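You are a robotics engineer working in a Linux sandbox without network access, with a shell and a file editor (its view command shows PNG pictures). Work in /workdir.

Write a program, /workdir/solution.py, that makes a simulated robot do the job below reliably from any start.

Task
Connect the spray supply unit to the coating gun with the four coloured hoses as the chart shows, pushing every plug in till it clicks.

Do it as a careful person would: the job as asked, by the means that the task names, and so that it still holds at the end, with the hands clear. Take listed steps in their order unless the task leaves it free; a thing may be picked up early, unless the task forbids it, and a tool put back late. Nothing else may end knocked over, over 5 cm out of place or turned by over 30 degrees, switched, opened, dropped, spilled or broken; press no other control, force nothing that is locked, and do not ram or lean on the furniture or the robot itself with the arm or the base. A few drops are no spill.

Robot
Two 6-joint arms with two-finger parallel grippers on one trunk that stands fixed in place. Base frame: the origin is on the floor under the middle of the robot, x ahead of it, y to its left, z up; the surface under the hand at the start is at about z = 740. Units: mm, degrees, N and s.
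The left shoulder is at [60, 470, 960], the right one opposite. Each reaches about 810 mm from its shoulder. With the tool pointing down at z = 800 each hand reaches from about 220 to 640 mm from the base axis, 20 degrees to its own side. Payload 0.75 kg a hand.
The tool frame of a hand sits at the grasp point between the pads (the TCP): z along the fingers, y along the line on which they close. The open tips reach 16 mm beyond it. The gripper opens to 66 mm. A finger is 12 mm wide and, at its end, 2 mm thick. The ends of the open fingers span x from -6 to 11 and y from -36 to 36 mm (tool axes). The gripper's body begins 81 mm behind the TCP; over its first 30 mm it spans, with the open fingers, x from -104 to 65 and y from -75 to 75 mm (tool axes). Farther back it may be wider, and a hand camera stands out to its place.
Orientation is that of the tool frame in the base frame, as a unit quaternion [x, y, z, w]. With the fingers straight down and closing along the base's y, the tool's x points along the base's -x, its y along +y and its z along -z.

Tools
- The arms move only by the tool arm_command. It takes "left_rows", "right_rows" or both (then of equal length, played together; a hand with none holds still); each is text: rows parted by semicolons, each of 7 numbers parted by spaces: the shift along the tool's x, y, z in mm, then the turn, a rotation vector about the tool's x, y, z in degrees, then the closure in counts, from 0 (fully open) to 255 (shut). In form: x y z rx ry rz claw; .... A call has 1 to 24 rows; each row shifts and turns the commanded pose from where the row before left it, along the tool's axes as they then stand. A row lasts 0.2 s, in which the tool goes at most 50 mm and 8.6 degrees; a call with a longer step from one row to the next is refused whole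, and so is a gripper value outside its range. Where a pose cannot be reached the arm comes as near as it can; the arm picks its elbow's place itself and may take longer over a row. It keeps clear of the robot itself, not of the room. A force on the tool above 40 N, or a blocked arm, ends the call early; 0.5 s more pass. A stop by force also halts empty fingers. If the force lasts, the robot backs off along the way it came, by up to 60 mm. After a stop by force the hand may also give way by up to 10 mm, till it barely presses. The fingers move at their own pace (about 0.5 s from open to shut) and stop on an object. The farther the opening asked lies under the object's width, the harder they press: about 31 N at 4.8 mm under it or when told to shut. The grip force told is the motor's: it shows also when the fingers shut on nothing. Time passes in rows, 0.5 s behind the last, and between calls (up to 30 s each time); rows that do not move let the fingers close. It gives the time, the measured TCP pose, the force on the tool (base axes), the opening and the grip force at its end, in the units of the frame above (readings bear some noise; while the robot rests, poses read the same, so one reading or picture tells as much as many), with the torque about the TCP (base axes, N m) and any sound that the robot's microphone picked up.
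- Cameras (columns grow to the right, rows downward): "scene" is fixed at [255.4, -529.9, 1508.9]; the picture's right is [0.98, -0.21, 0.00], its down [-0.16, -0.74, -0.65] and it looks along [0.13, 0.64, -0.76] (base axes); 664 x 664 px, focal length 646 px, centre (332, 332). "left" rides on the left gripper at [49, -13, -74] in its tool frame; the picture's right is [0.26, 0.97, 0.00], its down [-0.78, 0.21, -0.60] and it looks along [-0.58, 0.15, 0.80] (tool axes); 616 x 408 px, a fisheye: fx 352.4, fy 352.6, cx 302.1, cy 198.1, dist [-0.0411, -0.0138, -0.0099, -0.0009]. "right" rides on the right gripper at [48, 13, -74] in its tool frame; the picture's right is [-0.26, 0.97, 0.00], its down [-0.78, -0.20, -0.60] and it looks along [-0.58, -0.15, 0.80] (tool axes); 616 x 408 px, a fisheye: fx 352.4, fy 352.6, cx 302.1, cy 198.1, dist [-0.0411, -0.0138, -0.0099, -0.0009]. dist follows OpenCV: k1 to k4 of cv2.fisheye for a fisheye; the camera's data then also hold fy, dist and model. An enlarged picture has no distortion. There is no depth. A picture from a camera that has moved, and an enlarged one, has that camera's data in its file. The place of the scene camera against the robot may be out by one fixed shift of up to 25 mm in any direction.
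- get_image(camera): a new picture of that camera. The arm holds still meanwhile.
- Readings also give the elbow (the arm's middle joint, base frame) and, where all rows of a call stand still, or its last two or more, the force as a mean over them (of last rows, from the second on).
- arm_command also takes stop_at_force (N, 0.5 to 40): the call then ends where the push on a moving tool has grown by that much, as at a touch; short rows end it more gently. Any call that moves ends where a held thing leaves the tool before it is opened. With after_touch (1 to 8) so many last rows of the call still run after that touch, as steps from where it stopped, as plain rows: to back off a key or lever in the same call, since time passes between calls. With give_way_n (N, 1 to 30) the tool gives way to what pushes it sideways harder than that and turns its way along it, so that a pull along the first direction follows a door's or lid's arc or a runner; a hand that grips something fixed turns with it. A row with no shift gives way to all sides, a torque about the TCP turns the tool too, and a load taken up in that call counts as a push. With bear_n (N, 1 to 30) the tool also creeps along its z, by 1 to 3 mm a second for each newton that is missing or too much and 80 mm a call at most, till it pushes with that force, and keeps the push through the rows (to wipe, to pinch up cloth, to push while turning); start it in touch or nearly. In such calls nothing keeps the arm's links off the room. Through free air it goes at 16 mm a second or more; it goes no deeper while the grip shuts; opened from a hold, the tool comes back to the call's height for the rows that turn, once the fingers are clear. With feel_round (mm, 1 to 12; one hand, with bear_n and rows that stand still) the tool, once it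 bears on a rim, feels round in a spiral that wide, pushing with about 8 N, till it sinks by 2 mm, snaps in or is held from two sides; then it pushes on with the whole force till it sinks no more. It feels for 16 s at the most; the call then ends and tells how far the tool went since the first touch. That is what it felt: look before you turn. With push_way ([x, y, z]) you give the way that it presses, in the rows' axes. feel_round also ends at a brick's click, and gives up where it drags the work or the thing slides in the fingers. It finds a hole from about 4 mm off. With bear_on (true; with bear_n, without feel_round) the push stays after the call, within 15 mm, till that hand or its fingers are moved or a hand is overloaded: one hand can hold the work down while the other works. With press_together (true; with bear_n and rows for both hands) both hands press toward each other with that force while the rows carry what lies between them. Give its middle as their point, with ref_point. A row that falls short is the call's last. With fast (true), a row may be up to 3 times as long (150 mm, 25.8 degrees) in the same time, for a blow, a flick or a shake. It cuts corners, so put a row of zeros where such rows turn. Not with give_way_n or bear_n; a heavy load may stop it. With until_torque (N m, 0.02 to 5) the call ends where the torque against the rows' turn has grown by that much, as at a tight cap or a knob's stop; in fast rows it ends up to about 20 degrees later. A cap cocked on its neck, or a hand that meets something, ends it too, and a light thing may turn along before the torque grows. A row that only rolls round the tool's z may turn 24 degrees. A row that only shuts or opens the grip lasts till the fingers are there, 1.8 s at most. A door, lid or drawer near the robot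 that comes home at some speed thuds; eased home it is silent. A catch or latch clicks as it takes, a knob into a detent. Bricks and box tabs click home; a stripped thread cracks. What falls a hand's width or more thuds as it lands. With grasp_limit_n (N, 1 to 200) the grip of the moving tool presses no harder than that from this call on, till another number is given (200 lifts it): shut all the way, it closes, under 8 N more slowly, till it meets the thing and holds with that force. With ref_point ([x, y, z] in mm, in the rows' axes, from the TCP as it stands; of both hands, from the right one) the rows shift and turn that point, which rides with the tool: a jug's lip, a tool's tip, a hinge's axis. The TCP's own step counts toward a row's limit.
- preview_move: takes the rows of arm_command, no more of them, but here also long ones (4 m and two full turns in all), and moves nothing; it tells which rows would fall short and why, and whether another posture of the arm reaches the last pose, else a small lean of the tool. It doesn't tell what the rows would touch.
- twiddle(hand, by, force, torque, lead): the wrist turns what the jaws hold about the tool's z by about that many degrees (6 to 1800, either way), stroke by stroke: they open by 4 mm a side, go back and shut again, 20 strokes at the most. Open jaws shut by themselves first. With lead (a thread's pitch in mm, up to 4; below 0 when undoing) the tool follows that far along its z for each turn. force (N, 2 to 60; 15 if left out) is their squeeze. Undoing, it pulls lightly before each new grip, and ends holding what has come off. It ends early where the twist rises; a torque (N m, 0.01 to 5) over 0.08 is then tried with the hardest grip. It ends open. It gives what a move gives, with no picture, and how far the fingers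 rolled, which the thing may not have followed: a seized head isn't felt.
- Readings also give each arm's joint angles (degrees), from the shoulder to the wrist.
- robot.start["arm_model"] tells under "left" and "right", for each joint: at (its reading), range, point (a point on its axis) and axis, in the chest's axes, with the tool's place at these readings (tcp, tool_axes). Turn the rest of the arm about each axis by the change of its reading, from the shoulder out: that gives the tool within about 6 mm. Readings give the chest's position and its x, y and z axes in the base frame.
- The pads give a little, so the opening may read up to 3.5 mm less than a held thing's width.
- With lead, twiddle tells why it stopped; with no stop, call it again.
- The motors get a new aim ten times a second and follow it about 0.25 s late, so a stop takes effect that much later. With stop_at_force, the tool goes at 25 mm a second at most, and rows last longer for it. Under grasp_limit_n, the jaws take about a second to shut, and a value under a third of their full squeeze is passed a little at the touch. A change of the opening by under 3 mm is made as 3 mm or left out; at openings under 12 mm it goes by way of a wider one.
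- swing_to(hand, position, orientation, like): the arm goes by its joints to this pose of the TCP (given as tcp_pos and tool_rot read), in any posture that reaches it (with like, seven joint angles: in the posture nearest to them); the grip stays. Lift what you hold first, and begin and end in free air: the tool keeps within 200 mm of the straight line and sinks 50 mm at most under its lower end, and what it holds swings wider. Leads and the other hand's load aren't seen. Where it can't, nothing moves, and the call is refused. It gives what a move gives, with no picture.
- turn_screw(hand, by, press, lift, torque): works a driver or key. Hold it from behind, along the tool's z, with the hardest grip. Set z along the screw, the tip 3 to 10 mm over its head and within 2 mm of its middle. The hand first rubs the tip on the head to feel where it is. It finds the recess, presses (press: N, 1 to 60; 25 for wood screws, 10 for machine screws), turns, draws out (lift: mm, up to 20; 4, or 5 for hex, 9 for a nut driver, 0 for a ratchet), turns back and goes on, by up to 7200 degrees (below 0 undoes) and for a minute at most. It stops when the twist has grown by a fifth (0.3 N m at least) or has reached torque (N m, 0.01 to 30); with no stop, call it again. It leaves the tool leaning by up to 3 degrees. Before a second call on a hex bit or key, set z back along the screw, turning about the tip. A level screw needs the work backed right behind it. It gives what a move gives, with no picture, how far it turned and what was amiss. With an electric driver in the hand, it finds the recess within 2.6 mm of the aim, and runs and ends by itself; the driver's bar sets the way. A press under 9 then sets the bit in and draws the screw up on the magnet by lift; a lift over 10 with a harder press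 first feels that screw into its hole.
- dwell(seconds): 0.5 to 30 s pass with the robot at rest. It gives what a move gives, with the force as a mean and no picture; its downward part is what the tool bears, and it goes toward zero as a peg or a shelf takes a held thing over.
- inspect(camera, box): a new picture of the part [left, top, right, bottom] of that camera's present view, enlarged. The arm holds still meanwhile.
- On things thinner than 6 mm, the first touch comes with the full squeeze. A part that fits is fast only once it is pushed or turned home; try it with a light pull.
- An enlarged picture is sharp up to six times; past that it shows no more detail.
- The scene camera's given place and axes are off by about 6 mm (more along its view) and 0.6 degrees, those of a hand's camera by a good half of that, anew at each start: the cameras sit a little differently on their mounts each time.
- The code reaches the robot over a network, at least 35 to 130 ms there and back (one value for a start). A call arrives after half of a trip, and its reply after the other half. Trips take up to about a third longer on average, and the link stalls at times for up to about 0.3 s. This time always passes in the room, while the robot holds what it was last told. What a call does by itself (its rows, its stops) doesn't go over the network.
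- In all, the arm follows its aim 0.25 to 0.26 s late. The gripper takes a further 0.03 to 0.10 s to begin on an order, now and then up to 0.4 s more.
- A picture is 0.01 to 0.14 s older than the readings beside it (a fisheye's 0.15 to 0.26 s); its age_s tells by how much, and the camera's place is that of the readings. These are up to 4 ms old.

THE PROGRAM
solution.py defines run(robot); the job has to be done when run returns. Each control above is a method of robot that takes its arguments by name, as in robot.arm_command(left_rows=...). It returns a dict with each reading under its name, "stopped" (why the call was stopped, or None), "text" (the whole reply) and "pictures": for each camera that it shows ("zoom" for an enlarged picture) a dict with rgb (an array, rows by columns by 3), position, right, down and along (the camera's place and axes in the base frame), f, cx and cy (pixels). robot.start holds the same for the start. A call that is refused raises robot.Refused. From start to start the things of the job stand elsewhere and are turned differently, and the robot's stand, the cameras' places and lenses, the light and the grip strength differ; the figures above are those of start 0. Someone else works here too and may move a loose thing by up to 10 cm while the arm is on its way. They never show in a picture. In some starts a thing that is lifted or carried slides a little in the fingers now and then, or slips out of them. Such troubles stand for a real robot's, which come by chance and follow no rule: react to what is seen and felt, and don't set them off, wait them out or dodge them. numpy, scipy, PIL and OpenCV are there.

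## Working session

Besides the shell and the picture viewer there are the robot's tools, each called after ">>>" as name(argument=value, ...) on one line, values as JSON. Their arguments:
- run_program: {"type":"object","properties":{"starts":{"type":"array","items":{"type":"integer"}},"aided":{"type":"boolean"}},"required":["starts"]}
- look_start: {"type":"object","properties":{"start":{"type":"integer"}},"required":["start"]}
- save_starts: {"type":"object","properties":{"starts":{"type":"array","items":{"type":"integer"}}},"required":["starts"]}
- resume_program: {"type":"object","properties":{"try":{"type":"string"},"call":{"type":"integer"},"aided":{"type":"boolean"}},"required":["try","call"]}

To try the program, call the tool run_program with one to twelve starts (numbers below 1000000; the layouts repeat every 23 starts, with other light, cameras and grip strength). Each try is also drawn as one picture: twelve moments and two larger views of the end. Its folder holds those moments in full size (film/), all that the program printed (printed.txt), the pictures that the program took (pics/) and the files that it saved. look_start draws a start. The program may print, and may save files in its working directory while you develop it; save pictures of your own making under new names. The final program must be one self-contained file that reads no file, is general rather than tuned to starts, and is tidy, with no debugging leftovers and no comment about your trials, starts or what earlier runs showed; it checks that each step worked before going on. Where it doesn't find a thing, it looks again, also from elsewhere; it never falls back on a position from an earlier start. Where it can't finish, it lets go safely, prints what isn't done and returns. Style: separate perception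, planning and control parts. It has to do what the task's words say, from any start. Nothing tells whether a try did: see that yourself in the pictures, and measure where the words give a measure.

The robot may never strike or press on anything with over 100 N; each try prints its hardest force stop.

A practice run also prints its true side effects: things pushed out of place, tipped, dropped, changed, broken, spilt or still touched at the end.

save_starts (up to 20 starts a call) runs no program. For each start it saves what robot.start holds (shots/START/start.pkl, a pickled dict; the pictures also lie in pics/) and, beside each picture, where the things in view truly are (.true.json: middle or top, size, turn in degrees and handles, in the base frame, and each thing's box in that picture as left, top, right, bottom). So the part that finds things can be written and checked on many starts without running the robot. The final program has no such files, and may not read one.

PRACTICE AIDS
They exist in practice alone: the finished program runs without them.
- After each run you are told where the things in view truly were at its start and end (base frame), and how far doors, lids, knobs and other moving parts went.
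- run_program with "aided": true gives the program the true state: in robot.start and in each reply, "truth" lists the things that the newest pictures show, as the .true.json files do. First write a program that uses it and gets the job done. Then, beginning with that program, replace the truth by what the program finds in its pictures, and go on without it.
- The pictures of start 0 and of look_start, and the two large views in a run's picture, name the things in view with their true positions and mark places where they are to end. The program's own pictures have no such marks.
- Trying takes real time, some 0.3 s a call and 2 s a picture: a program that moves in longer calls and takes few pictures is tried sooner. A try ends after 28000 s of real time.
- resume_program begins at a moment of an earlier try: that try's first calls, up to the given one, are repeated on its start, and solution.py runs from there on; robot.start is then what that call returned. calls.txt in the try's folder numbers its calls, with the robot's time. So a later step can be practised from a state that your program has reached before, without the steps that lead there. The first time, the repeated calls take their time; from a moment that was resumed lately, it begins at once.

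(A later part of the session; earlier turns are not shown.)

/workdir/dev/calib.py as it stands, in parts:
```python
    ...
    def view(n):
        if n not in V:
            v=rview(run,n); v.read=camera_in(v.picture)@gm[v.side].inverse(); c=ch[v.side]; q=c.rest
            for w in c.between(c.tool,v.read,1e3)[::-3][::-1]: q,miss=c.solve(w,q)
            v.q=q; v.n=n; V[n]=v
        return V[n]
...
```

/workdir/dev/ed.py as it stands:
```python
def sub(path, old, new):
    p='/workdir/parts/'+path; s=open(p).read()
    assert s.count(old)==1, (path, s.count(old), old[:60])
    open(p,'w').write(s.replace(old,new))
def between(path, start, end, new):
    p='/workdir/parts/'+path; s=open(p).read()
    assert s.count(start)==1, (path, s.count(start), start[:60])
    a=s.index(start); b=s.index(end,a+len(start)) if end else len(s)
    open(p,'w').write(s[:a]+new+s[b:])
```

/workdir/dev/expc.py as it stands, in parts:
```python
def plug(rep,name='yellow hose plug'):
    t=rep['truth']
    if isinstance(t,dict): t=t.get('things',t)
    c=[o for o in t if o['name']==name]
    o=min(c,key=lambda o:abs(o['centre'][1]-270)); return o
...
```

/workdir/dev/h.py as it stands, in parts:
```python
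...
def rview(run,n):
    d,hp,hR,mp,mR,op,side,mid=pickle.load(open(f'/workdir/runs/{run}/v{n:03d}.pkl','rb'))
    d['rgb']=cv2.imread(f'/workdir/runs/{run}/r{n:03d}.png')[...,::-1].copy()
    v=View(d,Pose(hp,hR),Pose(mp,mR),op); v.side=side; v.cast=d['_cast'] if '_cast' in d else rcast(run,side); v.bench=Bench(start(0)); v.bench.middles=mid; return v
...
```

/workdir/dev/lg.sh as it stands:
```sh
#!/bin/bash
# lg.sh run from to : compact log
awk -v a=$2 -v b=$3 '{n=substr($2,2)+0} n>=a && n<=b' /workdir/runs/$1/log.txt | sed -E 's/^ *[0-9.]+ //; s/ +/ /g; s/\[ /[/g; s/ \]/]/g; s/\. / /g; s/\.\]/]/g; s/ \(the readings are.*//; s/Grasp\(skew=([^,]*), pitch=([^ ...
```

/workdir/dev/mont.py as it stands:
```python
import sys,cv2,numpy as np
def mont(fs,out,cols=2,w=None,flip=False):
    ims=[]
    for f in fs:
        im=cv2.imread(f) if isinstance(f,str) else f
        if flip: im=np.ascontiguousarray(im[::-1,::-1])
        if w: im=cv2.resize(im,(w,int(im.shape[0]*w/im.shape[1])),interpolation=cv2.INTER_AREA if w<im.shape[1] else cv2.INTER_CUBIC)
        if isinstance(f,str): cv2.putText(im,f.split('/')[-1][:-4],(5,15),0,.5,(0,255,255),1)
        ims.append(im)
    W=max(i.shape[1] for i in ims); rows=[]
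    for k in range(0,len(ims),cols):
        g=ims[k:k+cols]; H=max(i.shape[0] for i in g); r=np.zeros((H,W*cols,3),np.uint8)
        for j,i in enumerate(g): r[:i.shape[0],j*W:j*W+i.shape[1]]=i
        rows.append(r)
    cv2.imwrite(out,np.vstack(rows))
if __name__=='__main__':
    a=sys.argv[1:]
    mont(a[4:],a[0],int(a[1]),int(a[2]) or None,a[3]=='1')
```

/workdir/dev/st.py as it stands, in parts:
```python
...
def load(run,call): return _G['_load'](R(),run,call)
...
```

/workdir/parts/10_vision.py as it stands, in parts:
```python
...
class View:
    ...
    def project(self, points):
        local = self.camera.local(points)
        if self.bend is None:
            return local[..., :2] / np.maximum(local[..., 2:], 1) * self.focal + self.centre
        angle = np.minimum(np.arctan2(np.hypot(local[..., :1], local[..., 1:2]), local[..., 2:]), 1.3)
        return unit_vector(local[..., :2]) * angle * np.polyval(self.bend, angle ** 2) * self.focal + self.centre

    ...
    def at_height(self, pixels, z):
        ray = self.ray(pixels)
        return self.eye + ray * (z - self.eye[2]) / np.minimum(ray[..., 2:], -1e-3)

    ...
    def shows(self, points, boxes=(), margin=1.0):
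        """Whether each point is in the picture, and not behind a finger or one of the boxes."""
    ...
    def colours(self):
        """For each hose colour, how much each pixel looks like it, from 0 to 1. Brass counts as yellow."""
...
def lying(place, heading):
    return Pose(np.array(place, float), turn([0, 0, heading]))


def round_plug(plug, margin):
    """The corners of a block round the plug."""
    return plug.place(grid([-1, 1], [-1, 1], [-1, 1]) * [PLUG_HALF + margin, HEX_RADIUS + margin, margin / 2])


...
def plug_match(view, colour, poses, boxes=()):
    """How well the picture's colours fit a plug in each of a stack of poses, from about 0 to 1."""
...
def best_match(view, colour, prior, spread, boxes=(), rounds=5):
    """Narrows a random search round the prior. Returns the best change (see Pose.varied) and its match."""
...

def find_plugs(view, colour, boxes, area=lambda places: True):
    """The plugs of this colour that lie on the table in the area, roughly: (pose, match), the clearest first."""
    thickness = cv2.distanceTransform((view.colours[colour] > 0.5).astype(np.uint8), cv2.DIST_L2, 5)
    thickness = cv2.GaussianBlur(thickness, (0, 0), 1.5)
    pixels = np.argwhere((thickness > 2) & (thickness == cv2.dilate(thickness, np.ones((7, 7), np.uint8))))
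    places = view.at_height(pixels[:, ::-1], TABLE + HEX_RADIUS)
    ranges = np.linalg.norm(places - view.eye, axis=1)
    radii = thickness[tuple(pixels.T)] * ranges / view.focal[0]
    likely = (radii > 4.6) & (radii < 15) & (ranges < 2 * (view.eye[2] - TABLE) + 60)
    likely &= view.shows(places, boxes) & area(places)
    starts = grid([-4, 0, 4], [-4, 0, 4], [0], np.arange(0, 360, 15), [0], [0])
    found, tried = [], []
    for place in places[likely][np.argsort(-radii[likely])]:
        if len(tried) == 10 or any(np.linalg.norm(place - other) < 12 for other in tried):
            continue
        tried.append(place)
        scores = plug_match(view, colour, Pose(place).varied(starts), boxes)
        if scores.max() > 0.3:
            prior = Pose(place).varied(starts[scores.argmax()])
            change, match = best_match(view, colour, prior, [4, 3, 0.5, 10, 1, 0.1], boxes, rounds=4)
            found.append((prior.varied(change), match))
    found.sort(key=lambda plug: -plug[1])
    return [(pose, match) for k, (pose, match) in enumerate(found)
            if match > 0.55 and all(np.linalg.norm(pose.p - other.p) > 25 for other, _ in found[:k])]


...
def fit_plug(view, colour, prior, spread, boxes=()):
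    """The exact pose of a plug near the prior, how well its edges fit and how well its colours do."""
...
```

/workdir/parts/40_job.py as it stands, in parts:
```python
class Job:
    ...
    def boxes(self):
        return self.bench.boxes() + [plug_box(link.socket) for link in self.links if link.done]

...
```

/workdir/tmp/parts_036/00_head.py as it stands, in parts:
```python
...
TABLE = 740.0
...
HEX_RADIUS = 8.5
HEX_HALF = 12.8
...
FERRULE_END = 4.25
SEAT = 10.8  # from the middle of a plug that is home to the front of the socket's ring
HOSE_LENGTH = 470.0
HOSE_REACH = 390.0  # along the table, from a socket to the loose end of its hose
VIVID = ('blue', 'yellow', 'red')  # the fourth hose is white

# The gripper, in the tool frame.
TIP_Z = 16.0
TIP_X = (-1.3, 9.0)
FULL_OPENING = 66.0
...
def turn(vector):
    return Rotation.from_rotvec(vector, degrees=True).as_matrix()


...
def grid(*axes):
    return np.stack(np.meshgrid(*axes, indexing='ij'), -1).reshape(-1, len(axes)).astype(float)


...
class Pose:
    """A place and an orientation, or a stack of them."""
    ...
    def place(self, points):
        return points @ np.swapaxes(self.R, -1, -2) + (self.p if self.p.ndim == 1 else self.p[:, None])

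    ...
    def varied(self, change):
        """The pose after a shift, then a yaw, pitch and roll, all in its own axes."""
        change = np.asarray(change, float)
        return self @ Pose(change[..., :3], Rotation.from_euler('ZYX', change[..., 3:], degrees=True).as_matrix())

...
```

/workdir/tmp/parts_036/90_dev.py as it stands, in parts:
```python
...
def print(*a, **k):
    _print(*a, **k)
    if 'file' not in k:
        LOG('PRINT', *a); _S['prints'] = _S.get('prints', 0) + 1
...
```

```bash
cd /workdir; cat parts/12_bench.py; cat dev/h.py dev/ed.py
```

```text
# ----- Hoses

def clutter(view, colour, plug, boxes):
    """What else lies round a plug: points on the tops of the other hoses and plugs."""
    steps = np.arange(-64, 64.1, 1.0)
    level = lying([*plug.p[:2], plug.p[2] - 3], plug.heading)
    local = grid(steps, steps, [0]).reshape(len(steps), len(steps), 3)
    points = level.place(local)
    body = Box(np.array([-PLUG_HALF, -HEX_RADIUS, -HEX_RADIUS]), np.array([PLUG_HALF, HEX_RADIUS, HEX_RADIUS]))
    seen = view.shows(points, boxes) & ~hidden_by(body.planes(1.0), plug.local(view.eye), plug.local(points))
    own_hose = (local[..., 0] < -15) & (np.abs(local[..., 1]) < 3 - 0.2 * local[..., 0])
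    pixels = view.project(points)
    found = []
    for name, image in view.colours.items():
        covered = (sample(image, pixels) > 0.6) & seen & ~(own_hose & (name == colour))
        inside = cv2.distanceTransform(covered.astype(np.uint8), cv2.DIST_L2, 3)
        thick = cv2.dilate((inside > 6).astype(np.uint8), np.ones((9, 9), np.uint8))
        top = np.where(thick, np.minimum(6 + 2 * inside, 15), np.minimum(3 + 2 * inside, 7)) - 4.5
        found.append((points + top[..., None] * Z_AXIS)[::2, ::2][inside[::2, ::2] > 1.2])
    return np.vstack(found)


def hose_traces(view, points, boxes):
    """For each colour, how wide the hose shows in each row of points, and where its middle lies in that row."""
    pixels, seen = view.project(points), view.shows(points, boxes)
    traces = {}
    for colour, image in view.colours.items():
        covered = ((sample(image, pixels) > 0.5) & seen).astype(np.uint8)
        covered = cv2.morphologyEx(covered, cv2.MORPH_OPEN, np.ones((2, 2)))
        _, parts, sizes, _ = cv2.connectedComponentsWithStats(covered)
        covered = (parts > 0) & (sizes[parts, cv2.CC_STAT_HEIGHT] > 25)
        widths = covered.sum(1)
        traces[colour] = widths, (covered * points[..., 0]).sum(1) / widths.clip(1)
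    return traces


def crossings(view, middle, boxes):
    """Where loose hoses cross near the middle: the upper one's colour, the lower one's and the y of the place."""
    ys, xs = np.arange(-180, 181.0), np.arange(-145, 146.0)
    points = middle + grid(ys, xs, [5]).reshape(len(ys), len(xs), 3)[..., [1, 0, 2]]
    traces, found = hose_traces(view, points, boxes), []
    for upper, lower in itertools.permutations(traces, 2):
        (over, first), (under, second) = traces[upper], traces[lower]
        apart = np.flatnonzero((over > 4) & (under > 4) & (np.abs(np.abs(first - second) - 14) < 8))
        for a, b in zip(apart, apart[1:]):
            if (first - second)[a] * (first - second)[b] < 0 and over[a:b].min() > 3 > under[a:b].min():
                found.append((upper, lower, middle[1] + ys[(a + b) // 2]))
    return found


# ----- The bench

def socket_row(view, unit):
    """The longest row of the unit's sockets in the view, from left to right. The supply unit has the light face."""
    found = []
    for ahead in (140, 175, 220, 275, 340):
        rings = find_rings(view, np.array([view.eye[0] + ahead, view.eye[1], SOCKET_Z]), (300, 80))
        found += [ring for ring in view.at_height(view.project(rings), SOCKET_Z)
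                  if 0.8 < (ring[0] - view.eye[0]) / ahead < 1.25
                  and all(np.linalg.norm(ring - other) > 15 for other in found)]
    rings = []
    for ring in sorted(found, key=lambda point: -point[1]):
        light, beside = (np.median(sample(view.tone[..., 1], view.project(ring + grid([0], ys, [-2, 0, 2]))))
                         for ys in ([-7, 7], [-20, 20]))
        if (beside > 0.88 * light) == (unit == 'supply'):
            rings.append(ring)
    rows = []
    for ring in rings:
        row = next((row for row in rows if abs(row[-1][1] - ring[1] - SOCKET_PITCH) < 6
                    and abs(row[-1][0] - ring[0]) < 11), None)
        if row is None:
            rows.append([ring])
        else:
            row.append(ring)
    return np.array(max(rows, key=len, default=[]))


def known_rings(view, sockets):
    """Which of a row of sockets the view shows, and where."""
    rings = find_rings(view, sockets.mean(0), (115, 45))[:6]
    if not len(rings):
        return [], []
    offsets = (rings[:, None] - sockets).reshape(-1, 3)
    gaps = np.linalg.norm(rings[:, None] - sockets - offsets[:, None, None], axis=-1)
    best = gaps[np.argmax((gaps < 6).sum((1, 2)) - np.linalg.norm(offsets, axis=1) / 40)]
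    indices = np.flatnonzero(best.min(0) < 6)
    return indices, rings[best.argmin(0)[indices]]


def sharpened(view, rings, unit):
    """The rings' places after a fit of their outlines, where that fits."""
    fits = [fit_ring(view, ring, RING_RADIUS[unit], [6, 6, 6]) for ring in rings]
    return np.array([place if support > 0.4 else ring for ring, (place, support) in zip(rings, fits)])


class Bench:
    """Where the two units stand, and how each arm truly lies against its readings."""
    ERRORS = np.array([1.2, 0.8, 1.2, 3.5, 2, 2.5, 1.5, 1.5, 2, 0.35, 0.35, 0.35])  # see Chain.corrected

    def __init__(self, start):
        self.middles = {}
        self.chains = {side: Chain(start, side) for side in ('left', 'right')}
        self.sightings = []

    def socket(self, unit, index):
        return np.array([*self.middles[unit], SOCKET_Z]) + np.multiply.outer(1.5 - index, SOCKET_PITCH * Y_AXIS)

    def boxes(self):
        boxes = []
        for unit, (x, y) in self.middles.items():
            for set_back, height in ((0, UNIT_HEIGHT[unit]), UNIT_TOP_LOAD[unit]):
                boxes.append(Box(np.array([x + set_back, y - UNIT_HALF_WIDTH + set_back, TABLE - 50]),
                                 np.array([x + UNIT_DEPTH, y + UNIT_HALF_WIDTH - set_back, TABLE + height])))
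        return boxes

    def add_rings(self, side, view, unit, indices, rings):
        """Takes in some of a unit's rings as a hand saw them (all of them the first time), and fits everything anew."""
        self.middles.setdefault(unit, rings.mean(0)[:2])
        self.sightings.append((side, view, unit, np.array(indices), view.project(rings)))
        units, given = list(self.middles), [chain.given for chain in self.chains.values()]
        count = 2 * len(self.ERRORS)

        def misses(values):
            errors = values[:count].reshape(2, -1) * self.ERRORS
            self.chains = {chain.side: chain.corrected(error) for chain, error in zip(given, errors)}
            self.middles = dict(zip(units, values[count:].reshape(-1, 2)))
            parts = [values[:count], np.diff(values[count::2]) / 2]  # the units stand side by side
            for seen_by, seen, name, sockets, pixels in self.sightings:
                moved = seen.from_hand(self.chains[seen_by].forward(seen.joints)[0])
                miss = moved.project(self.socket(name, sockets)) - pixels
                parts += [(miss - miss.mean(0)).ravel() / 0.5, miss.mean(0) / 0.9]
            return np.concatenate(parts)

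        first = np.r_[np.zeros(count), np.ravel([self.middles[name] for name in units])]
        rough = least_squares(misses, first).x
        misses(least_squares(misses, rough, loss='soft_l1', f_scale=2.0).x)
"""dev helpers: load the parts as one namespace"""
import sys,glob,pickle,json,time
sys.path.insert(0,'/workdir/dev')
for _f in sorted(glob.glob('/workdir/parts/[0-8]*.py')): exec(compile(open(_f).read(),_f,'exec'),globals())
from mont import mont
np.set_printoptions(suppress=True,precision=2,linewidth=220)
def rpose(rep,side): return Pose(np.array(rep[side+'_tcp_pos'],float),Rotation.from_quat(rep[side+'_tool_rot']).as_matrix())
def campose(d): return Pose(np.array(d['position'],float),Rotation.from_matrix(np.array([d['right'],d['down'],d['along']]).T).as_matrix())
def start(s): return pickle.load(open(f'/workdir/shots/{s}/start.pkl','rb'))
def sview(st,side):
    h=rpose(st,side); d=st['pictures'][side]; return View(d,h,h.inverse()@campose(d),st[side+'_opening'])
def dots(im,uv,col=(255,0,255),r=1.3):
    for u in np.reshape(uv,(-1,2)):
        if np.abs(u).max()<5000: cv2.circle(im,(int(round(u[0]*16)),int(round(u[1]*16))),int(r*16),col,-1,cv2.LINE_AA,4)
    return im
def bgr(v): return v.picture['rgb'][...,::-1].copy()
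def rview(run,n):
    d,hp,hR,mp,mR,op,side,mid=pickle.load(open(f'/workdir/runs/{run}/v{n:03d}.pkl','rb'))
    d['rgb']=cv2.imread(f'/workdir/runs/{run}/r{n:03d}.png')[...,::-1].copy()
    v=View(d,Pose(hp,hR),Pose(mp,mR),op); v.side=side; v.cast=d['_cast'] if '_cast' in d else rcast(run,side); v.bench=Bench(start(0)); v.bench.middles=mid; return v
import functools
@functools.cache
def rcast(run,side): return colour_cast(sview(pickle.load(open(f'/workdir/runs/{run}/start.pkl','rb')),side))
def sub(path, old, new):
    p='/workdir/parts/'+path; s=open(p).read()
    assert s.count(old)==1, (path, s.count(old), old[:60])
    open(p,'w').write(s.replace(old,new))
def between(path, start, end, new):
    p='/workdir/parts/'+path; s=open(p).read()
    assert s.count(start)==1, (path, s.count(start), start[:60])
    a=s.index(start); b=s.index(end,a+len(start)) if end else len(s)
    open(p,'w').write(s[:a]+new+s[b:])
```

```bash
cd /workdir/dev; cat > tilt1.py <<'E'
from h import *
R='040_start1031'
def resting(place, heading, tilt):
    t=np.radians(-tilt)
    return Pose(np.array([place[0],place[1],TABLE+HEX_HALF*np.sin(t)+HEX_RADIUS*np.cos(t)]), turn([0,0,heading])@turn([0,-tilt,0]))
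for n,col,p,hd in ((342,'blue',[389.6,335.9,748.4],103),(345,'blue',[389.6,335.9,748.4],103),(317,'red',[323.4,268,748.5],72),(252,'red',[271.3,239.2,748.5],89)):
    v=rview(R,n)
    for t in (0,-15,-30,-45):
        z=resting(p,hd,t).p[2]
        pr=resting(v.at_height(v.project(np.array(p)),z),hd,t)
        pl,su,ma=fit_plug(v,col,pr,[3,3,1.5,6,5],v.bench.boxes())
        print(n,t,pl.p,'%.1f %.1f sup %.2f match %.2f'%(pl.heading,pl.tilt,su,ma))
for n in (341,381,383,397,399):
    v=rview(R,n)
    for t in (0,-15,-30):
        p,hd=([438,280,754.],18) if n>350 else ([389.6,335.9,754],103)
        pr=resting(p,hd,t)
        ch,m=best_match(v,'blue',pr,[5,5,0.5,15,1,.1],v.bench.boxes())
        print(n,t,pr.varied(ch).p,pr.varied(ch).heading,m)
    print(n,[(p.p,m) for p,m in find_plugs(v,'blue',v.bench.boxes())])
E
python tilt1.py; cd ..; grep -n -E "CONNECT|PRINT|snap|pop|thud" runs/040_start1034/log.txt | cut -c1-110 | grep -v " push "; tail -22 runs/040_start1034/log.txt | cut -c1-200
```

```text
342 0 [389.3  336.71 747.97] 100.9 -3.0 sup 0.22 match 0.73
342 -15 [390.38 327.4  755.95] 98.7 -25.2 sup 0.52 match 0.95
342 -30 [390.07 326.58 758.37] 97.6 -29.6 sup 0.69 match 0.95
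342 -45 [390.02 326.07 759.42] 97.7 -30.3 sup 0.59 match 0.95
345 0 [390.32 333.92 747.51] 101.8 -17.7 sup 0.21 match 0.89
345 -15 [389.64 324.47 755.58] 99.3 -25.8 sup 0.64 match 0.95
345 -30 [389.39 325.59 755.26] 98.0 -29.1 sup 0.83 match 0.95
345 -45 [389.39 325.56 755.29] 98.0 -29.2 sup 0.83 match 0.95
317 0 [323.11 266.84 751.12] 70.9 1.3 sup 0.68 match 0.93
317 -15 [323.21 267.16 751.38] 71.9 -9.5 sup 0.42 match 0.93
317 -30 [323.17 266.93 751.88] 71.9 -12.8 sup 0.40 match 0.91
317 -45 [325.3  269.52 755.6 ] 73.1 -46.9 sup 0.44 match 0.58
252 0 [272.66 239.95 749.51] 86.3 5.8 sup 0.41 match 0.71
252 -15 [273.12 238.53 751.76] 90.4 -11.6 sup 0.42 match 0.71
252 -30 [273.79 233.65 755.46] 93.8 -24.4 sup 0.37 match 0.50
252 -45 [269.77 241.29 753.04] 99.3 -43.9 sup 0.26 match 0.36
341 0 [389.65 335.91 748.39] 103.38101623647401 0.7149504903251035
341 -15 [390.46 330.84 752.71] 100.0930791294609 0.8443418039684096
341 -30 [390.49 326.21 759.09] 97.0770912314293 0.9508450271114308
341 [(array([389.62, 335.95, 748.43]), np.float64(0.7163960826247333))]
381 0 [442.79 282.73 748.56] 29.647858479406622 0.3293352632252854
381 -15 [448.45 285.44 748.47] 20.775949471045173 0.6194372124642089
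381 -30 [443.46 283.78 750.27] 14.416434097627342 0.7689922687665774
381 []
383 0 [440.12 283.62 748.6 ] 13.405386250298887 0.2972422233579176
383 -15 [448.46 285.57 748.73] 11.348435685561572 0.4299109766099596
383 -30 [444.26 284.66 750.18] 13.738165329014977 0.5852959328493129
383 []
397 0 [440.98 278.63 748.63] 46.05995860968173 0.2793809790538664
397 -15 [439.05 280.35 751.31] 35.1930244131685 0.20653313797888287
397 -30 [436.77 283.29 754.58] 25.219803716339545 0.12561655575579483
397 []
399 0 [439.77 282.12 748.5 ] 31.171856205840925 0.35264497690293173
399 -15 [440.71 283.04 750.78] 27.81489376401343 0.308892578454837
399 -30 [440.28 283.68 752.2 ] 12.648554051684533 0.6113865540728388
399 []
94: 81.9 #43 CONNECT yellow hose to socket 2 of the supply unit 1 PRESHIFT
112:112.4 #62 CONNECT yellow hose to socket 1 of the gun unit 1 
136:146.6 #84     ['heard: snap'] stopped in row 3 (left hand): the force on the tool passed its limit at 40 N
140:150.8 #87 CONNECT yellow hose to socket 2 of the supply unit 2 
164:180.1 #109     ['heard: snap'] stopped in row 4 (left hand): the force on the tool passed its limit at 40 
184:208.4 #124 CONNECT white hose to socket 2 of the gun unit 1 
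206:236.2 #144     ['heard: snap'] stopped in row 3 (left hand): the force on the tool passed its limit at 40 
210:240.8 #147 CONNECT white hose to socket 4 of the supply unit 1 
234:272.0 #169     ['heard: snap'] None
247:292.4 #180 CONNECT red hose to socket 4 of the gun unit 1 
272:327.9 #202     ['heard: snap'] stopped in row 3 (right hand): the force on the tool passed its limit at 40
277:333.2 #206 CONNECT red hose to socket 3 of the supply unit 1 
304:371.4 #231     ['heard: snap'] None
313:385.2 #239 CONNECT blue hose to socket 3 of the gun unit 1 
336:414.9 #260     ['heard: snap'] stopped in row 3 (right hand): the force on the tool passed its limit at 40
340:418.3 #263 CONNECT blue hose to socket 1 of the supply unit 1 
366:451.9 #286     ['heard: snap'] stopped in row 4 (left hand): the force on the tool passed its limit at 40 
457.9 #295   fit_plug v295 white [491.4 177.2 795.5] head -0.2 tilt 0.3 moved [-5.4  1.3  5. ] inhand [-103.2  -40.7  138.7] pitch -0.5 sup 0.78 match 0.47 
457.9 #295   fit_plug v295 white [491.2 177.2 795.8] head -0.3 tilt 0.2 moved [-1.6  1.4  5.3] inhand [-102.9  -40.6  138.4] pitch -0.3 sup 0.79 match 0.47 
457.9 #295   fit_plug v295 white [490.7 177.3 796.1] head -0.1 tilt 3.2 moved [2.  1.4 5.6] inhand [-102.5  -40.6  138.1] pitch -3.4 sup 0.67 match 0.49 
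457.9 #295   stand_out white 1.8
466.1 #296   l move [339.  -30.4 878. ] [ 0. 24.  0.] err [-1.7  0.3 -3. ] [0.3 0.2 0.2] F [-7.5 21.3 -0.7] open 65.8
466.1 #298   fit_plug v298 blue [488.2 -23.1 795.1] head -0.3 tilt 0.8 moved [-8.7  1.9  4.6] inhand [-105.8    6.1  134.7] pitch 23.0 sup 0.72 match 0.77 
466.1 #298   fit_plug v298 blue [487.5 -23.2 795.5] head -0.3 tilt 0.7 moved [-5.5  1.9  5. ] inhand [-105.3    6.1  134.1] pitch 23.1 sup 0.75 match 0.77 
466.1 #298   fit_plug v298 blue [486.9 -23.2 795.7] head -0.3 tilt 0.6 moved [-2.   1.8  5.2] inhand [-104.9    6.   133.6] pitch 23.2 sup 0.77 match 0.77 
466.1 #298   stand_out blue 0.8
466.1 #299   fit_plug v299 yellow [491.4  68.  793.1] head -0.6 tilt 3.1 moved [-5.5  1.   2.6] inhand [-107.9   97.5  138.6] pitch 20.8 sup 0.44 match 0.77 
466.1 #299   fit_plug v299 yellow [488.6  66.6 795. ] head 0.9 tilt 0.1 moved [-4.3 -0.4  4.5] inhand [-106.1   96.1  135.8] pitch 23.7 sup 0.84 match 0.77 
466.1 #299   fit_plug v299 yellow [487.7  66.4 795.2] head -0.8 tilt 1.7 moved [-1.2 -0.6  4.7] inhand [-105.3   95.9  135.2] pitch 22.1 sup 0.65 match 0.76 
466.1 #299   stand_out yellow 0.5
466.1 #300   fit_plug v300 red [489.6 -67.9 794.1] head -0.5 tilt 1.6 moved [-7.4  3.1  3.6] inhand [-106.5  -38.2  136. ] pitch 22.2 sup 0.77 match 0.78 
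466.1 #300   fit_plug v300 red [488.9 -67.9 794.5] head -0.5 tilt 1.5 moved [-4.   3.2  4. ] inhand [-106.1  -38.1  135.4] pitch 22.3 sup 0.79 match 0.78 
466.1 #300   fit_plug v300 red [488.5 -67.8 794.7] head -0.5 tilt 1.4 moved [-0.4  3.2  4.2] inhand [-105.8  -38.1  135. ] pitch 22.4 sup 0.80 match 0.78 
466.1 #300   stand_out red 1.1
466.1 #301   fit_plug v301 white [488.9  21.8 794.7] head 0.5 tilt 0.7 moved [-8.   0.8  4.2] inhand [-106.2   51.7  136. ] pitch 23.1 sup 0.82 match 0.78 
466.1 #301   fit_plug v301 white [488.4  21.6 795. ] head 0.5 tilt 0.7 moved [-4.6  0.6  4.5] inhand [-105.8   51.6  135.5] pitch 23.2 sup 0.84 match 0.78 
466.1 #301   fit_plug v301 white [488.   21.5 795.2] head 0.5 tilt 0.6 moved [-1.   0.5  4.7] inhand [-105.5   51.5  135.1] pitch 23.3 sup 0.85 match 0.78 
466.1 #301   stand_out white 0.8
476.4 #302   l move [270. 500. 990.] [ 0. -0.  0.] err [-0.8  0.4  0.5] [-0.1 -0.5 -0.3] F [-7.6 -2.7 -5.8] open 65.8
```

```bash
cd /workdir; W=200 dev/lg.sh 040_start1034 222 234; W=160 dev/lg.sh 040_start1034 289 295 | grep -v "^#29. fit_plug.*xxx"; W=160 dev/lg.sh 040_start1031 0 0; R=runs/040_start1034; python dev/mont.py tmp/m.jpg 4 400 0 $R/v292.jpg $R/v293.jpg $R/v294.jpg $R/v295.jpg; grep -h "stand_out" runs/040_start1034/log.txt | head -0; tail -5 runs/040_start1034/calls.txt | cut -c1-200
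```

```text
#222 l move [457.8 319.3 807] [50.4 29.9 -18] err [-1.9 1.3 -9] [0.8 1 0.1] F [11.7 -5.3 -10.5] open 13.9
#224 fit_plug v224 red [464.2 325.3 788.7] head 51.9 tilt 3.7 moved [3.6 3 -3] inhand [-1.2 0.1 15.1] pitch 26.0 sup 0.86 match 0.71 
#225 l move [443.7 215.1 801.4] [-0.4 28 0] err [2 1.5 3.4] [0.4 -0.5 -0.3] F [-8.3 6.8 5.5] open 13.9
#226 fit_plug v226 red [454 216.6 792.5] head 0.0 tilt 2.7 moved [0.3 0.1 -0.1] inhand [-1.4 0.2 15.3] pitch 25.9 sup 0.82 match 0.75 
#226 fit_ring v226 [504.1 221.3 792.3] guess [507.6 220.9 791.5] sup 0.74
#227 l move [456.9 221.2 804.8] [-0.7 27.9 0.2] err [-0.4 0.1 -0.9] [0.2 -0 0.1] F [-11 7.2 4.2] open 13.9
#228 fit_plug v228 red [464.6 221 791.8] head 0.1 tilt 2.0 moved [-0.1 -0 0] inhand [-1.3 0.2 15.2] pitch 26.0 sup 0.84 match 0.75 
#228 PUSH socket [504 221.4 792.6] sup 0.76 vs bench [-3.6 -0.5 2.1] roll -0 grip [-7.8 -0.1 13.1] [-0.7 25.9 0.3]
#229 l move [469.9 221.3 805.9] [-0.7 28 0.2] err [-0.1 -0.7 0.2] [-0.1 -0.1 -0.1] F [-11.9 8.1 4.5] open 13.9
#230 l move [478.4 221.3 805.9] [-0.7 28 0.2] err [-1.9 0.1 -1.7] [0 0.1 0.2] F [-15.3 8.7 4.8] open 13.9
#231 ['heard: snap'] None
#231 l push 17 off [-0.1 0.4 0.1] [0.3 -0.3 0.1] dq [-0 3 -3 -8 2 7] F [8 -6.6 -0.3] ['snap'] 
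#232 l grip 26 25.9
#233 l move [451.2 221.5 866.7] [-0.5 27.9 0.4] err [-0.9 0.6 -4.2] [0.4 0.4 -0.2] F [12 -8.8 -7.8] open 25.9
#290 l move [388.1 216.5 934.7] [0 -0 0] err [0.4 1.7 -0.8] [0.2 0.2 0.1] F [-10.8 9.9 -3] open 65.8
#292 fit_plug v292 blue [492.3 312.5 794.3] head -0.4 tilt 1.5 moved [-4.5 -1.4 3.8] inhand [-104.5 94.1 140] pitch -1.6 sup 0.68 match 0.79 
#292 fit_plug v292 blue [491.7 312.3 794.9] head -1.5 tilt 4.1 moved [-1.1 -1.6 4.4] inhand [-103.9 93.8 139.4] pitch -4.2 sup 0.54 match 0.78 
#292 fit_plug v292 blue [491.5 312.1 795.2] head -1.6 tilt 4.0 moved [2.7 -1.8 4.7] inhand [-103.7 93.7 139.1] pitch -4.1 sup 0.53 match 0.77 
#292 stand_out blue 1.8
#293 fit_plug v293 yellow [491.9 266.7 794.9] head 1.2 tilt 0.7 moved [-4.9 -1.1 4.4] inhand [-103.8 48.7 139.3] pitch -0.8 sup 0.87 match 0.77 
#293 fit_plug v293 yellow [491.7 266.7 795.1] head 1.2 tilt 0.6 moved [-1.1 -1.2 4.6] inhand [-103.6 48.7 139.1] pitch -0.7 sup 0.88 match 0.77 
#293 fit_plug v293 yellow [487.6 266.6 794.9] head 1.3 tilt 0.1 moved [-1.2 -1.2 4.4] inhand [-99.5 48.6 139.4] pitch -0.3 sup 0.39 match 0.66 
#293 stand_out yellow 1.8
#294 fit_plug v294 red [491.8 221.9 795] head 0.2 tilt 0.5 moved [-5 0 4.5] inhand [-103.6 4 139.2] pitch -0.6 sup 0.79 match 0.79 
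#294 fit_plug v294 red [491.6 221.9 795.2] head 0.2 tilt 0.4 moved [-1.2 0 4.7] inhand [-103.5 4 139] pitch -0.5 sup 0.79 match 0.79 
#294 fit_plug v294 red [491.4 221.8 795.4] head 0.2 tilt 0.3 moved [2.6 -0 4.9] inhand [-103.3 4 138.8] pitch -0.4 sup 0.80 match 0.79 
#294 stand_out red 1.9
#295 fit_plug v295 white [491.4 177.2 795.5] head -0.2 tilt 0.3 moved [-5.4 1.3 5] inhand [-103.2 -40.7 138.7] pitch -0.5 sup 0.78 match 0.47 
#295 fit_plug v295 white [491.2 177.2 795.8] head -0.3 tilt 0.2 moved [-1.6 1.4 5.3] inhand [-102.9 -40.6 138.4] pitch -0.3 sup 0.79 match 0.47 
#295 fit_plug v295 white [490.7 177.3 796.1] head -0.1 tilt 3.2 moved [2 1.4 5.6] inhand [-102.5 -40.6 138.1] pitch -3.4 sup 0.67 match 0.49 
#295 stand_out white 1.8
#0 mount [43.6 -14.5 -65.7]
#0 row supply [457.8 249.6 453.9 203.4 450.7 157.8]
298 466.3 s inspect
299 467.4 s inspect
300 468.9 s inspect
301 470.3 s inspect
302 476.4 s arm_command
```

View /workdir/tmp/m.jpg

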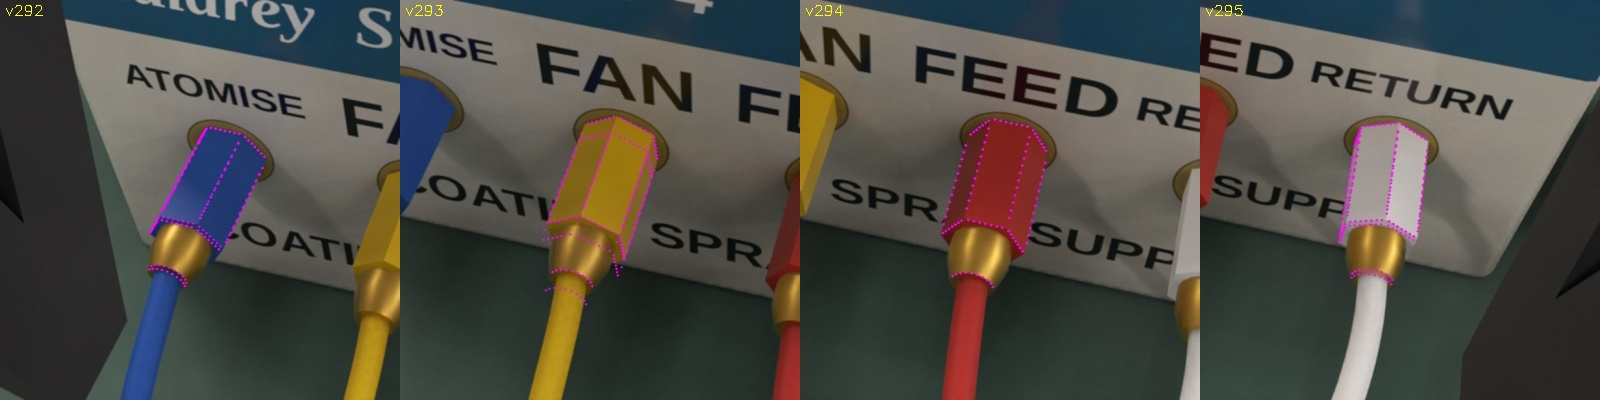

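```bash
cd /workdir; cp -r parts tmp/parts_040; cd dev; cat > tilt2.py <<'E'
from h import *
import os
rows=[]
for run in sorted(os.listdir('/workdir/runs')):
    if run[:3]<'030' or not os.path.exists(f'/workdir/runs/{run}/log.txt'): continue
    for l in open(f'/workdir/runs/{run}/log.txt'):
        m=re.search(r'fit_plug v(\d+) (\w+) \[(.*?)\] head (\S+) tilt (\S+) moved \[(.*?)\] inhand \[(.*?)\] pitch \S+ sup (\S+) match (\S+) ?(.*)',l)
        if not m: continue
        p=np.fromstring(m[3],sep=' '); ih=np.fromstring(m[7],sep=' ')
        if p[2]<772 and ih[2]>25: rows.append((run,int(m[1]),m[2],p,float(m[4]),float(m[5]),np.fromstring(m[6],sep=' '),float(m[8]),float(m[9]),m[10]))
print(len(rows)); s=np.array([r[7] for r in rows]); print(np.histogram(s,np.arange(0,1.01,.1))[0]); t=np.array([r[5] for r in rows]); print(np.histogram(t,np.arange(-40,31,5))[0])
pickle.dump(rows,open('/workdir/tmp/lying.pkl','wb'))
for r in rows:
    if r[7]<0.45 or abs(r[5])>12: print(r[0],r[1],r[2],r[3],r[4],r[5],r[7],r[8],r[9][:60])
E
python tilt2.py | cut -c1-150 | tail -70
```

```text
1191
[  0   1   5   4   4  10 107 316 609 135]
[  0   0   0   0   0   0   9 723 452   7   0   0   0   0]
033_start73 182 white [435.1 -15.4 749.4] -87.6 -3.7 0.32 0.74 TRUE [432.0, -19.0, 747.0] yaw -89.0 tilt 90 ERR [3.1 3.6 2.
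033_start73 185 white [436.3 -16.2 748.1] -86.9 -3.1 0.32 0.6 TRUE [432.0, -19.0, 747.0] yaw -89.0 tilt 90 ERR [4.3 2.8 1.
033_start82 71 yellow [286.5 -44.8 750.6] 77.0 0.0 0.31 0.67 TRUE [281.0, -56.0, 749.0] yaw 256.0 tilt 90 ERR [ 5.5 11.2 
034_start101 388 blue [ 452.2 -131.5  747.6] 142.6 3.1 0.16 0.55 TRUE [443.0, -125.0, 748.0] yaw -54.0 tilt 90 ERR [ 9.2 -6.5
034_start112 343 red [415.2 -87.3 748.6] 20.1 -2.5 0.31 0.85 TRUE [396.0, -92.0, 770.0] yaw 27.0 tilt 72 ERR [ 19.2   4.7
034_start112 346 red [409.4 -88.  743.4] 19.3 -2.6 0.25 0.32 TRUE [404.0, -84.0, 753.0] yaw 30.0 tilt 70 ERR [ 5.4 -4.  -
034_start112 355 red [410.7 -86.8 749.1] 20.2 -2.1 0.29 0.91 TRUE [394.0, -92.0, 766.0] yaw 28.0 tilt 72 ERR [ 16.7   5.2
034_start112 358 red [415.  -84.1 753.1] 20.0 -8.4 0.29 0.6 TRUE [400.0, -88.0, 755.0] yaw 29.0 tilt 71 ERR [15.   3.9 -
040_start1031 252 red [272.6 240.  749.4] 86.3 5.9 0.41 0.71 
040_start1031 342 blue [389.3 336.7 748.1] 101.0 -2.9 0.22 0.73 
040_start1031 345 blue [387.7 334.3 752. ] 106.0 -3.5 0.29 0.56 
```

```bash
cd /workdir/dev; cat > e1.py <<'E'
from ed import *
sub('00_head.py','''SEAT = 10.8 ''','''# The height of a loose plug's middle and how far its tip dips: flat, held nose down by its hose, or propped up.
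POSTURES = ((HEX_RADIUS, 0), (14, 30), (17, 12), (27, 15))
SEAT = 10.8 ''')
sub('10_vision.py','''def round_plug(''','''def postured(view, plug, height, dip):
    """The plug in another posture, where the view shows it in the same place."""
    return lying(view.at_height(view.project(plug.p), TABLE + height), plug.heading).varied([0, 0, 0, 0, dip, 0])


def round_plug(''')
between('10_vision.py','''    starts = grid([-4, 0, 4], [-4, 0, 4], [0], np.arange''','''    found.sort(''','''    found, tried = [], []
    for place in places[likely][np.argsort(-radii[likely])]:
        if len(tried) == 10 or any(np.linalg.norm(place - other) < 12 for other in tried):
            continue
        tried.append(place)
        for height, dip in POSTURES[:2]:
            middle = postured(view, Pose(place), height, 0)
            starts = grid([-4, 0, 4], [-4, 0, 4], [0], np.arange(0, 360, 15), [dip], [0])
            scores = plug_match(view, colour, middle.varied(starts), boxes)
            if scores.max() > 0.3:
                prior = middle.varied(starts[scores.argmax()])
                change, match = best_match(view, colour, prior, [4, 3, 0.5, 10, 1, 0.1], boxes, rounds=4)
                found.append((prior.varied(change), match - 0.1 * bool(dip)))  # most plugs lie flat
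''')
E
python e1.py; cat > fp.py <<'E'
from h import *
import os
runs=sys.argv[1:]
for run in runs:
  for f in sorted(glob.glob(f'/workdir/runs/{run}/v*.pkl')):
    n=int(f[-7:-4]); d=pickle.load(open(f,'rb'))
    if d[0].get('model')!='fisheye' or len(d[7])<2 or not d[0].get('_truth') or n<30: continue
    v=rview(run,n); t=d[0]['_truth']; t=t.get('things',t) if isinstance(t,dict) else t
    face=min(x for x,_ in d[7].values())
    for c in ('blue','red','yellow','white'):
        T=[o for o in t if o['name']==c+' hose plug']
        for p,m in find_plugs(v,c,v.bench.boxes(),lambda pl: np.abs(pl[:,0]-face+120)<190):
            o=min(T,key=lambda o:np.linalg.norm(np.array(o['centre'])-p.p),default=None)
            e=np.linalg.norm(np.array(o['centre'])-p.p) if o else 999
            dh=(p.heading-o['yaw']-90+180)%360-180 if o else 0
            print(run,n,c,'dip' if p.tilt<-15 else 'flat','%.2f err %.0f dh %.0f z %.0f'%(m,e,dh,o['centre'][2] if o else 0),p.p.round(0),flush=True)
E
ls ../runs | grep -E "^03[456]" | tr '\n' ' '; (time python fp.py 036_start117 036_start118 036_start79 034_start112 > ../tmp/fp1.txt) 2>&1 | grep real & python fp.py 036_start90 036_start114 036_start115 034_start101 > ../tmp/fp2.txt; wait; cat ../tmp/fp?.txt | grep -c flat;  cat ../tmp/fp?.txt | grep dip
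```

```text
034_start100 034_start101 034_start103 034_start104 034_start105 034_start106 034_start107 034_start108 034_start110 034_start112 034_start114 034_start94 035_start108 036_start100 036_start101 036_start103 036_start104 036_start108 036_start112 036_start115 036_start116 036_start117 036_start118 036_start79 036_start90 real	2m49.511s
481
036_start117 199 yellow dip 0.75 err 628 dh -92 z 790 [ 469. -409.  755.]
036_start117 199 yellow dip 0.60 err 735 dh -75 z 790 [ 466. -516.  753.]
036_start117 199 yellow dip 0.56 err 681 dh -74 z 790 [ 466. -462.  754.]
036_start118 39 blue dip 0.74 err 18 dh -16 z 748 [379. 241. 756.]
036_start79 73 yellow dip 0.62 err 320 dh 70 z 749 [ 508. -264.  754.]
036_start79 104 yellow dip 0.62 err 435 dh -17 z 790 [ 508. -264.  754.]
036_start79 129 yellow dip 0.61 err 435 dh -17 z 790 [ 509. -264.  754.]
036_start79 160 yellow dip 0.60 err 435 dh -16 z 790 [ 508. -264.  754.]
034_start112 255 yellow dip 0.56 err 37 dh 76 z 790 [455. -32. 754.]
034_start112 420 yellow dip 0.62 err 68 dh 69 z 790 [447. 111. 754.]
036_start115 135 blue dip 0.57 err 13 dh -43 z 747 [469. 272. 755.]
036_start115 220 blue dip 0.56 err 11 dh -44 z 749 [470. 273. 755.]
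036_start115 222 blue dip 0.82 err 18 dh -19 z 749 [470. 259. 756.]
036_start115 248 blue dip 0.61 err 10 dh -45 z 749 [470. 273. 754.]
036_start115 273 blue dip 0.58 err 10 dh -42 z 749 [471. 271. 754.]
036_start115 276 yellow dip 0.62 err 435 dh -37 z 790 [ 498. -366.  755.]
036_start115 276 yellow dip 0.60 err 489 dh -47 z 790 [ 500. -420.  754.]
034_start101 273 yellow dip 0.62 err 439 dh -38 z 789 [ 462. -419.  754.]
034_start101 273 yellow dip 0.58 err 493 dh -52 z 789 [ 463. -473.  753.]
034_start101 296 yellow dip 0.61 err 439 dh -38 z 789 [ 461. -419.  754.]
034_start101 296 yellow dip 0.58 err 492 dh -52 z 789 [ 462. -473.  753.]
034_start101 319 yellow dip 0.62 err 439 dh -38 z 789 [ 461. -419.  754.]
034_start101 319 yellow dip 0.59 err 493 dh -47 z 789 [ 462. -474.  753.]
034_start101 342 yellow dip 0.62 err 439 dh -40 z 789 [ 462. -419.  753.]
034_start101 342 yellow dip 0.61 err 493 dh -47 z 789 [ 462. -473.  753.]
034_start101 365 yellow dip 0.62 err 439 dh -38 z 789 [ 461. -419.  754.]
034_start101 365 yellow dip 0.58 err 492 dh -51 z 789 [ 462. -473.  754.]
```

```bash
cd /workdir/dev; cp ../tmp/parts_040/00_head.py ../tmp/parts_040/10_vision.py ../parts/; cat > e1.py <<'E'
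from ed import *
sub('00_head.py','''VIVID = ('blue', 'yellow', 'red')  # the fourth hose is white
''','''VIVID = ('blue', 'yellow', 'red')  # the fourth hose is white

# How a loose plug may lie: the height of its middle, and how far its tip dips. Its hose can hold it up.
FLAT, NOSE_DOWN, PROPPED, HANGING = (HEX_RADIUS, 0), (14, 30), (17, 12), (27, 15)
''')
sub('10_vision.py','''def round_plug(''','''def postured(view, plug, posture):
    """The plug in another posture, where the view shows it in the same place."""
    height, dip = posture
    return lying(view.at_height(view.project(plug.p), TABLE + height), plug.heading).varied([0, 0, 0, 0, dip, 0])


def round_plug(''')
between('10_vision.py','''def find_plugs(''','''    found, tried = [], []''','''def hose_spans(view, colour, pixels):
    """How far the patch of hose and ferrule at each of these pixels (row, column) extends, in pixels."""
    covered = (np.maximum(view.colours[colour], view.colours['yellow']) > 0.4).astype(np.uint8)
    _, parts, sizes, _ = cv2.connectedComponentsWithStats(cv2.dilate(covered, np.ones((3, 3), np.uint8)))
    return sizes[parts[tuple(pixels.T)]][:, [cv2.CC_STAT_WIDTH, cv2.CC_STAT_HEIGHT]].max(1)


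def find_plugs(view, colour, boxes, area, posture):
    """The plugs of this colour that lie on the table in the area, roughly: (pose, match), the clearest first."""
    height, dip = posture
    thickness = cv2.distanceTransform((view.colours[colour] > 0.5).astype(np.uint8), cv2.DIST_L2, 5)
    thickness = cv2.GaussianBlur(thickness, (0, 0), 1.5)
    pixels = np.argwhere((thickness > 2) & (thickness == cv2.dilate(thickness, np.ones((7, 7), np.uint8))))
    places = view.at_height(pixels[:, ::-1], TABLE + height)
    ranges = np.linalg.norm(places - view.eye, axis=1)
    radii = thickness[tuple(pixels.T)] * ranges / view.focal[0]
    likely = (radii > 4.6) & (radii < 15) & (ranges < 2 * (view.eye[2] - TABLE) + 60)
    likely &= view.shows(places, boxes) & area(places)
    if dip:  # seen from behind, only its hose tells a plug from a nut
        likely &= hose_spans(view, colour, pixels) * ranges / view.focal[0] > 45
    starts = grid([-4, 0, 4], [-4, 0, 4], [0], np.arange(0, 360, 15), [dip], [0])
''')
sub('10_vision.py','''            found.append((prior.varied(change), match))
''','''            found.append((postured(view, prior.varied(change), posture), match))
''')
E
python e1.py; sed -i 's/lambda pl: np.abs(pl\[:,0\]-face+120)<190)/lambda pl: np.abs(pl[:,0]-face+120)<190,NOSE_DOWN)/' fp.py
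python fp.py 036_start117 036_start118 036_start79 034_start112 > ../tmp/fp1.txt & python fp.py 036_start90 036_start115 034_start101 > ../tmp/fp2.txt; wait; cat ../tmp/fp?.txt | awk '$7<25' | wc -l;  cat ../tmp/fp?.txt | awk '$7>=25' | head -40
cat > tilt3.py <<'E'
from h import *
R='040_start1031'
for n in (338,341,381,383,385,397,399,401):
    v=rview(R,n)
    print(n,[[(p.p,round(p.heading),m.round(2)) for p,m in find_plugs(v,'blue',v.bench.boxes(),lambda p:True,po)] for po in (FLAT,NOSE_DOWN)])
E
python tilt3.py
```

```text
342
036_start117 225 yellow dip 0.65 err 37 dh 7 z 790 [443. 225. 754.]
034_start112 250 yellow dip 0.58 err 46 dh 108 z 790 [458.  -7. 754.]
034_start112 255 yellow dip 0.55 err 72 dh 150 z 790 [456.  29. 754.]
034_start112 333 yellow dip 0.67 err 51 dh 91 z 790 [456. 202. 754.]
034_start112 411 yellow dip 0.63 err 52 dh 89 z 790 [456. 204. 754.]
036_start115 138 yellow dip 0.56 err 43 dh 106 z 790 [498.  91. 754.]
036_start115 251 white dip 0.60 err 351 dh -132 z 790 [461. 523. 754.]
034_start101 123 yellow dip 0.61 err 36 dh 169 z 789 [449.  28. 754.]
034_start101 271 yellow dip 0.57 err 37 dh -164 z 789 [441.   6. 754.]
034_start101 294 yellow dip 0.57 err 37 dh -165 z 789 [443.   7. 754.]
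034_start101 317 yellow dip 0.57 err 37 dh -165 z 789 [442.   7. 754.]
034_start101 340 yellow dip 0.63 err 37 dh -164 z 789 [439.   6. 754.]
034_start101 363 yellow dip 0.58 err 37 dh -164 z 789 [441.   6. 754.]
034_start101 377 yellow dip 0.65 err 36 dh -173 z 789 [435.  15. 754.]
338 [[(array([392.3, 330. , 748.5]), 111, np.float64(0.91))], [(array([390.77, 327.53, 754.  ]), 98, np.float64(0.94))]]
341 [[(array([389.61, 335.91, 748.5 ]), 103, np.float64(0.72))], [(array([390.5 , 328.56, 754.  ]), 97, np.float64(0.95))]]
381 [[], [(array([440.54, 284.69, 754.  ]), 19, np.float64(0.8))]]
383 [[], []]
385 [[], [(array([443.89, 283.9 , 754.  ]), 10, np.float64(0.77))]]
397 [[], []]
399 [[], []]
401 [[], []]
```

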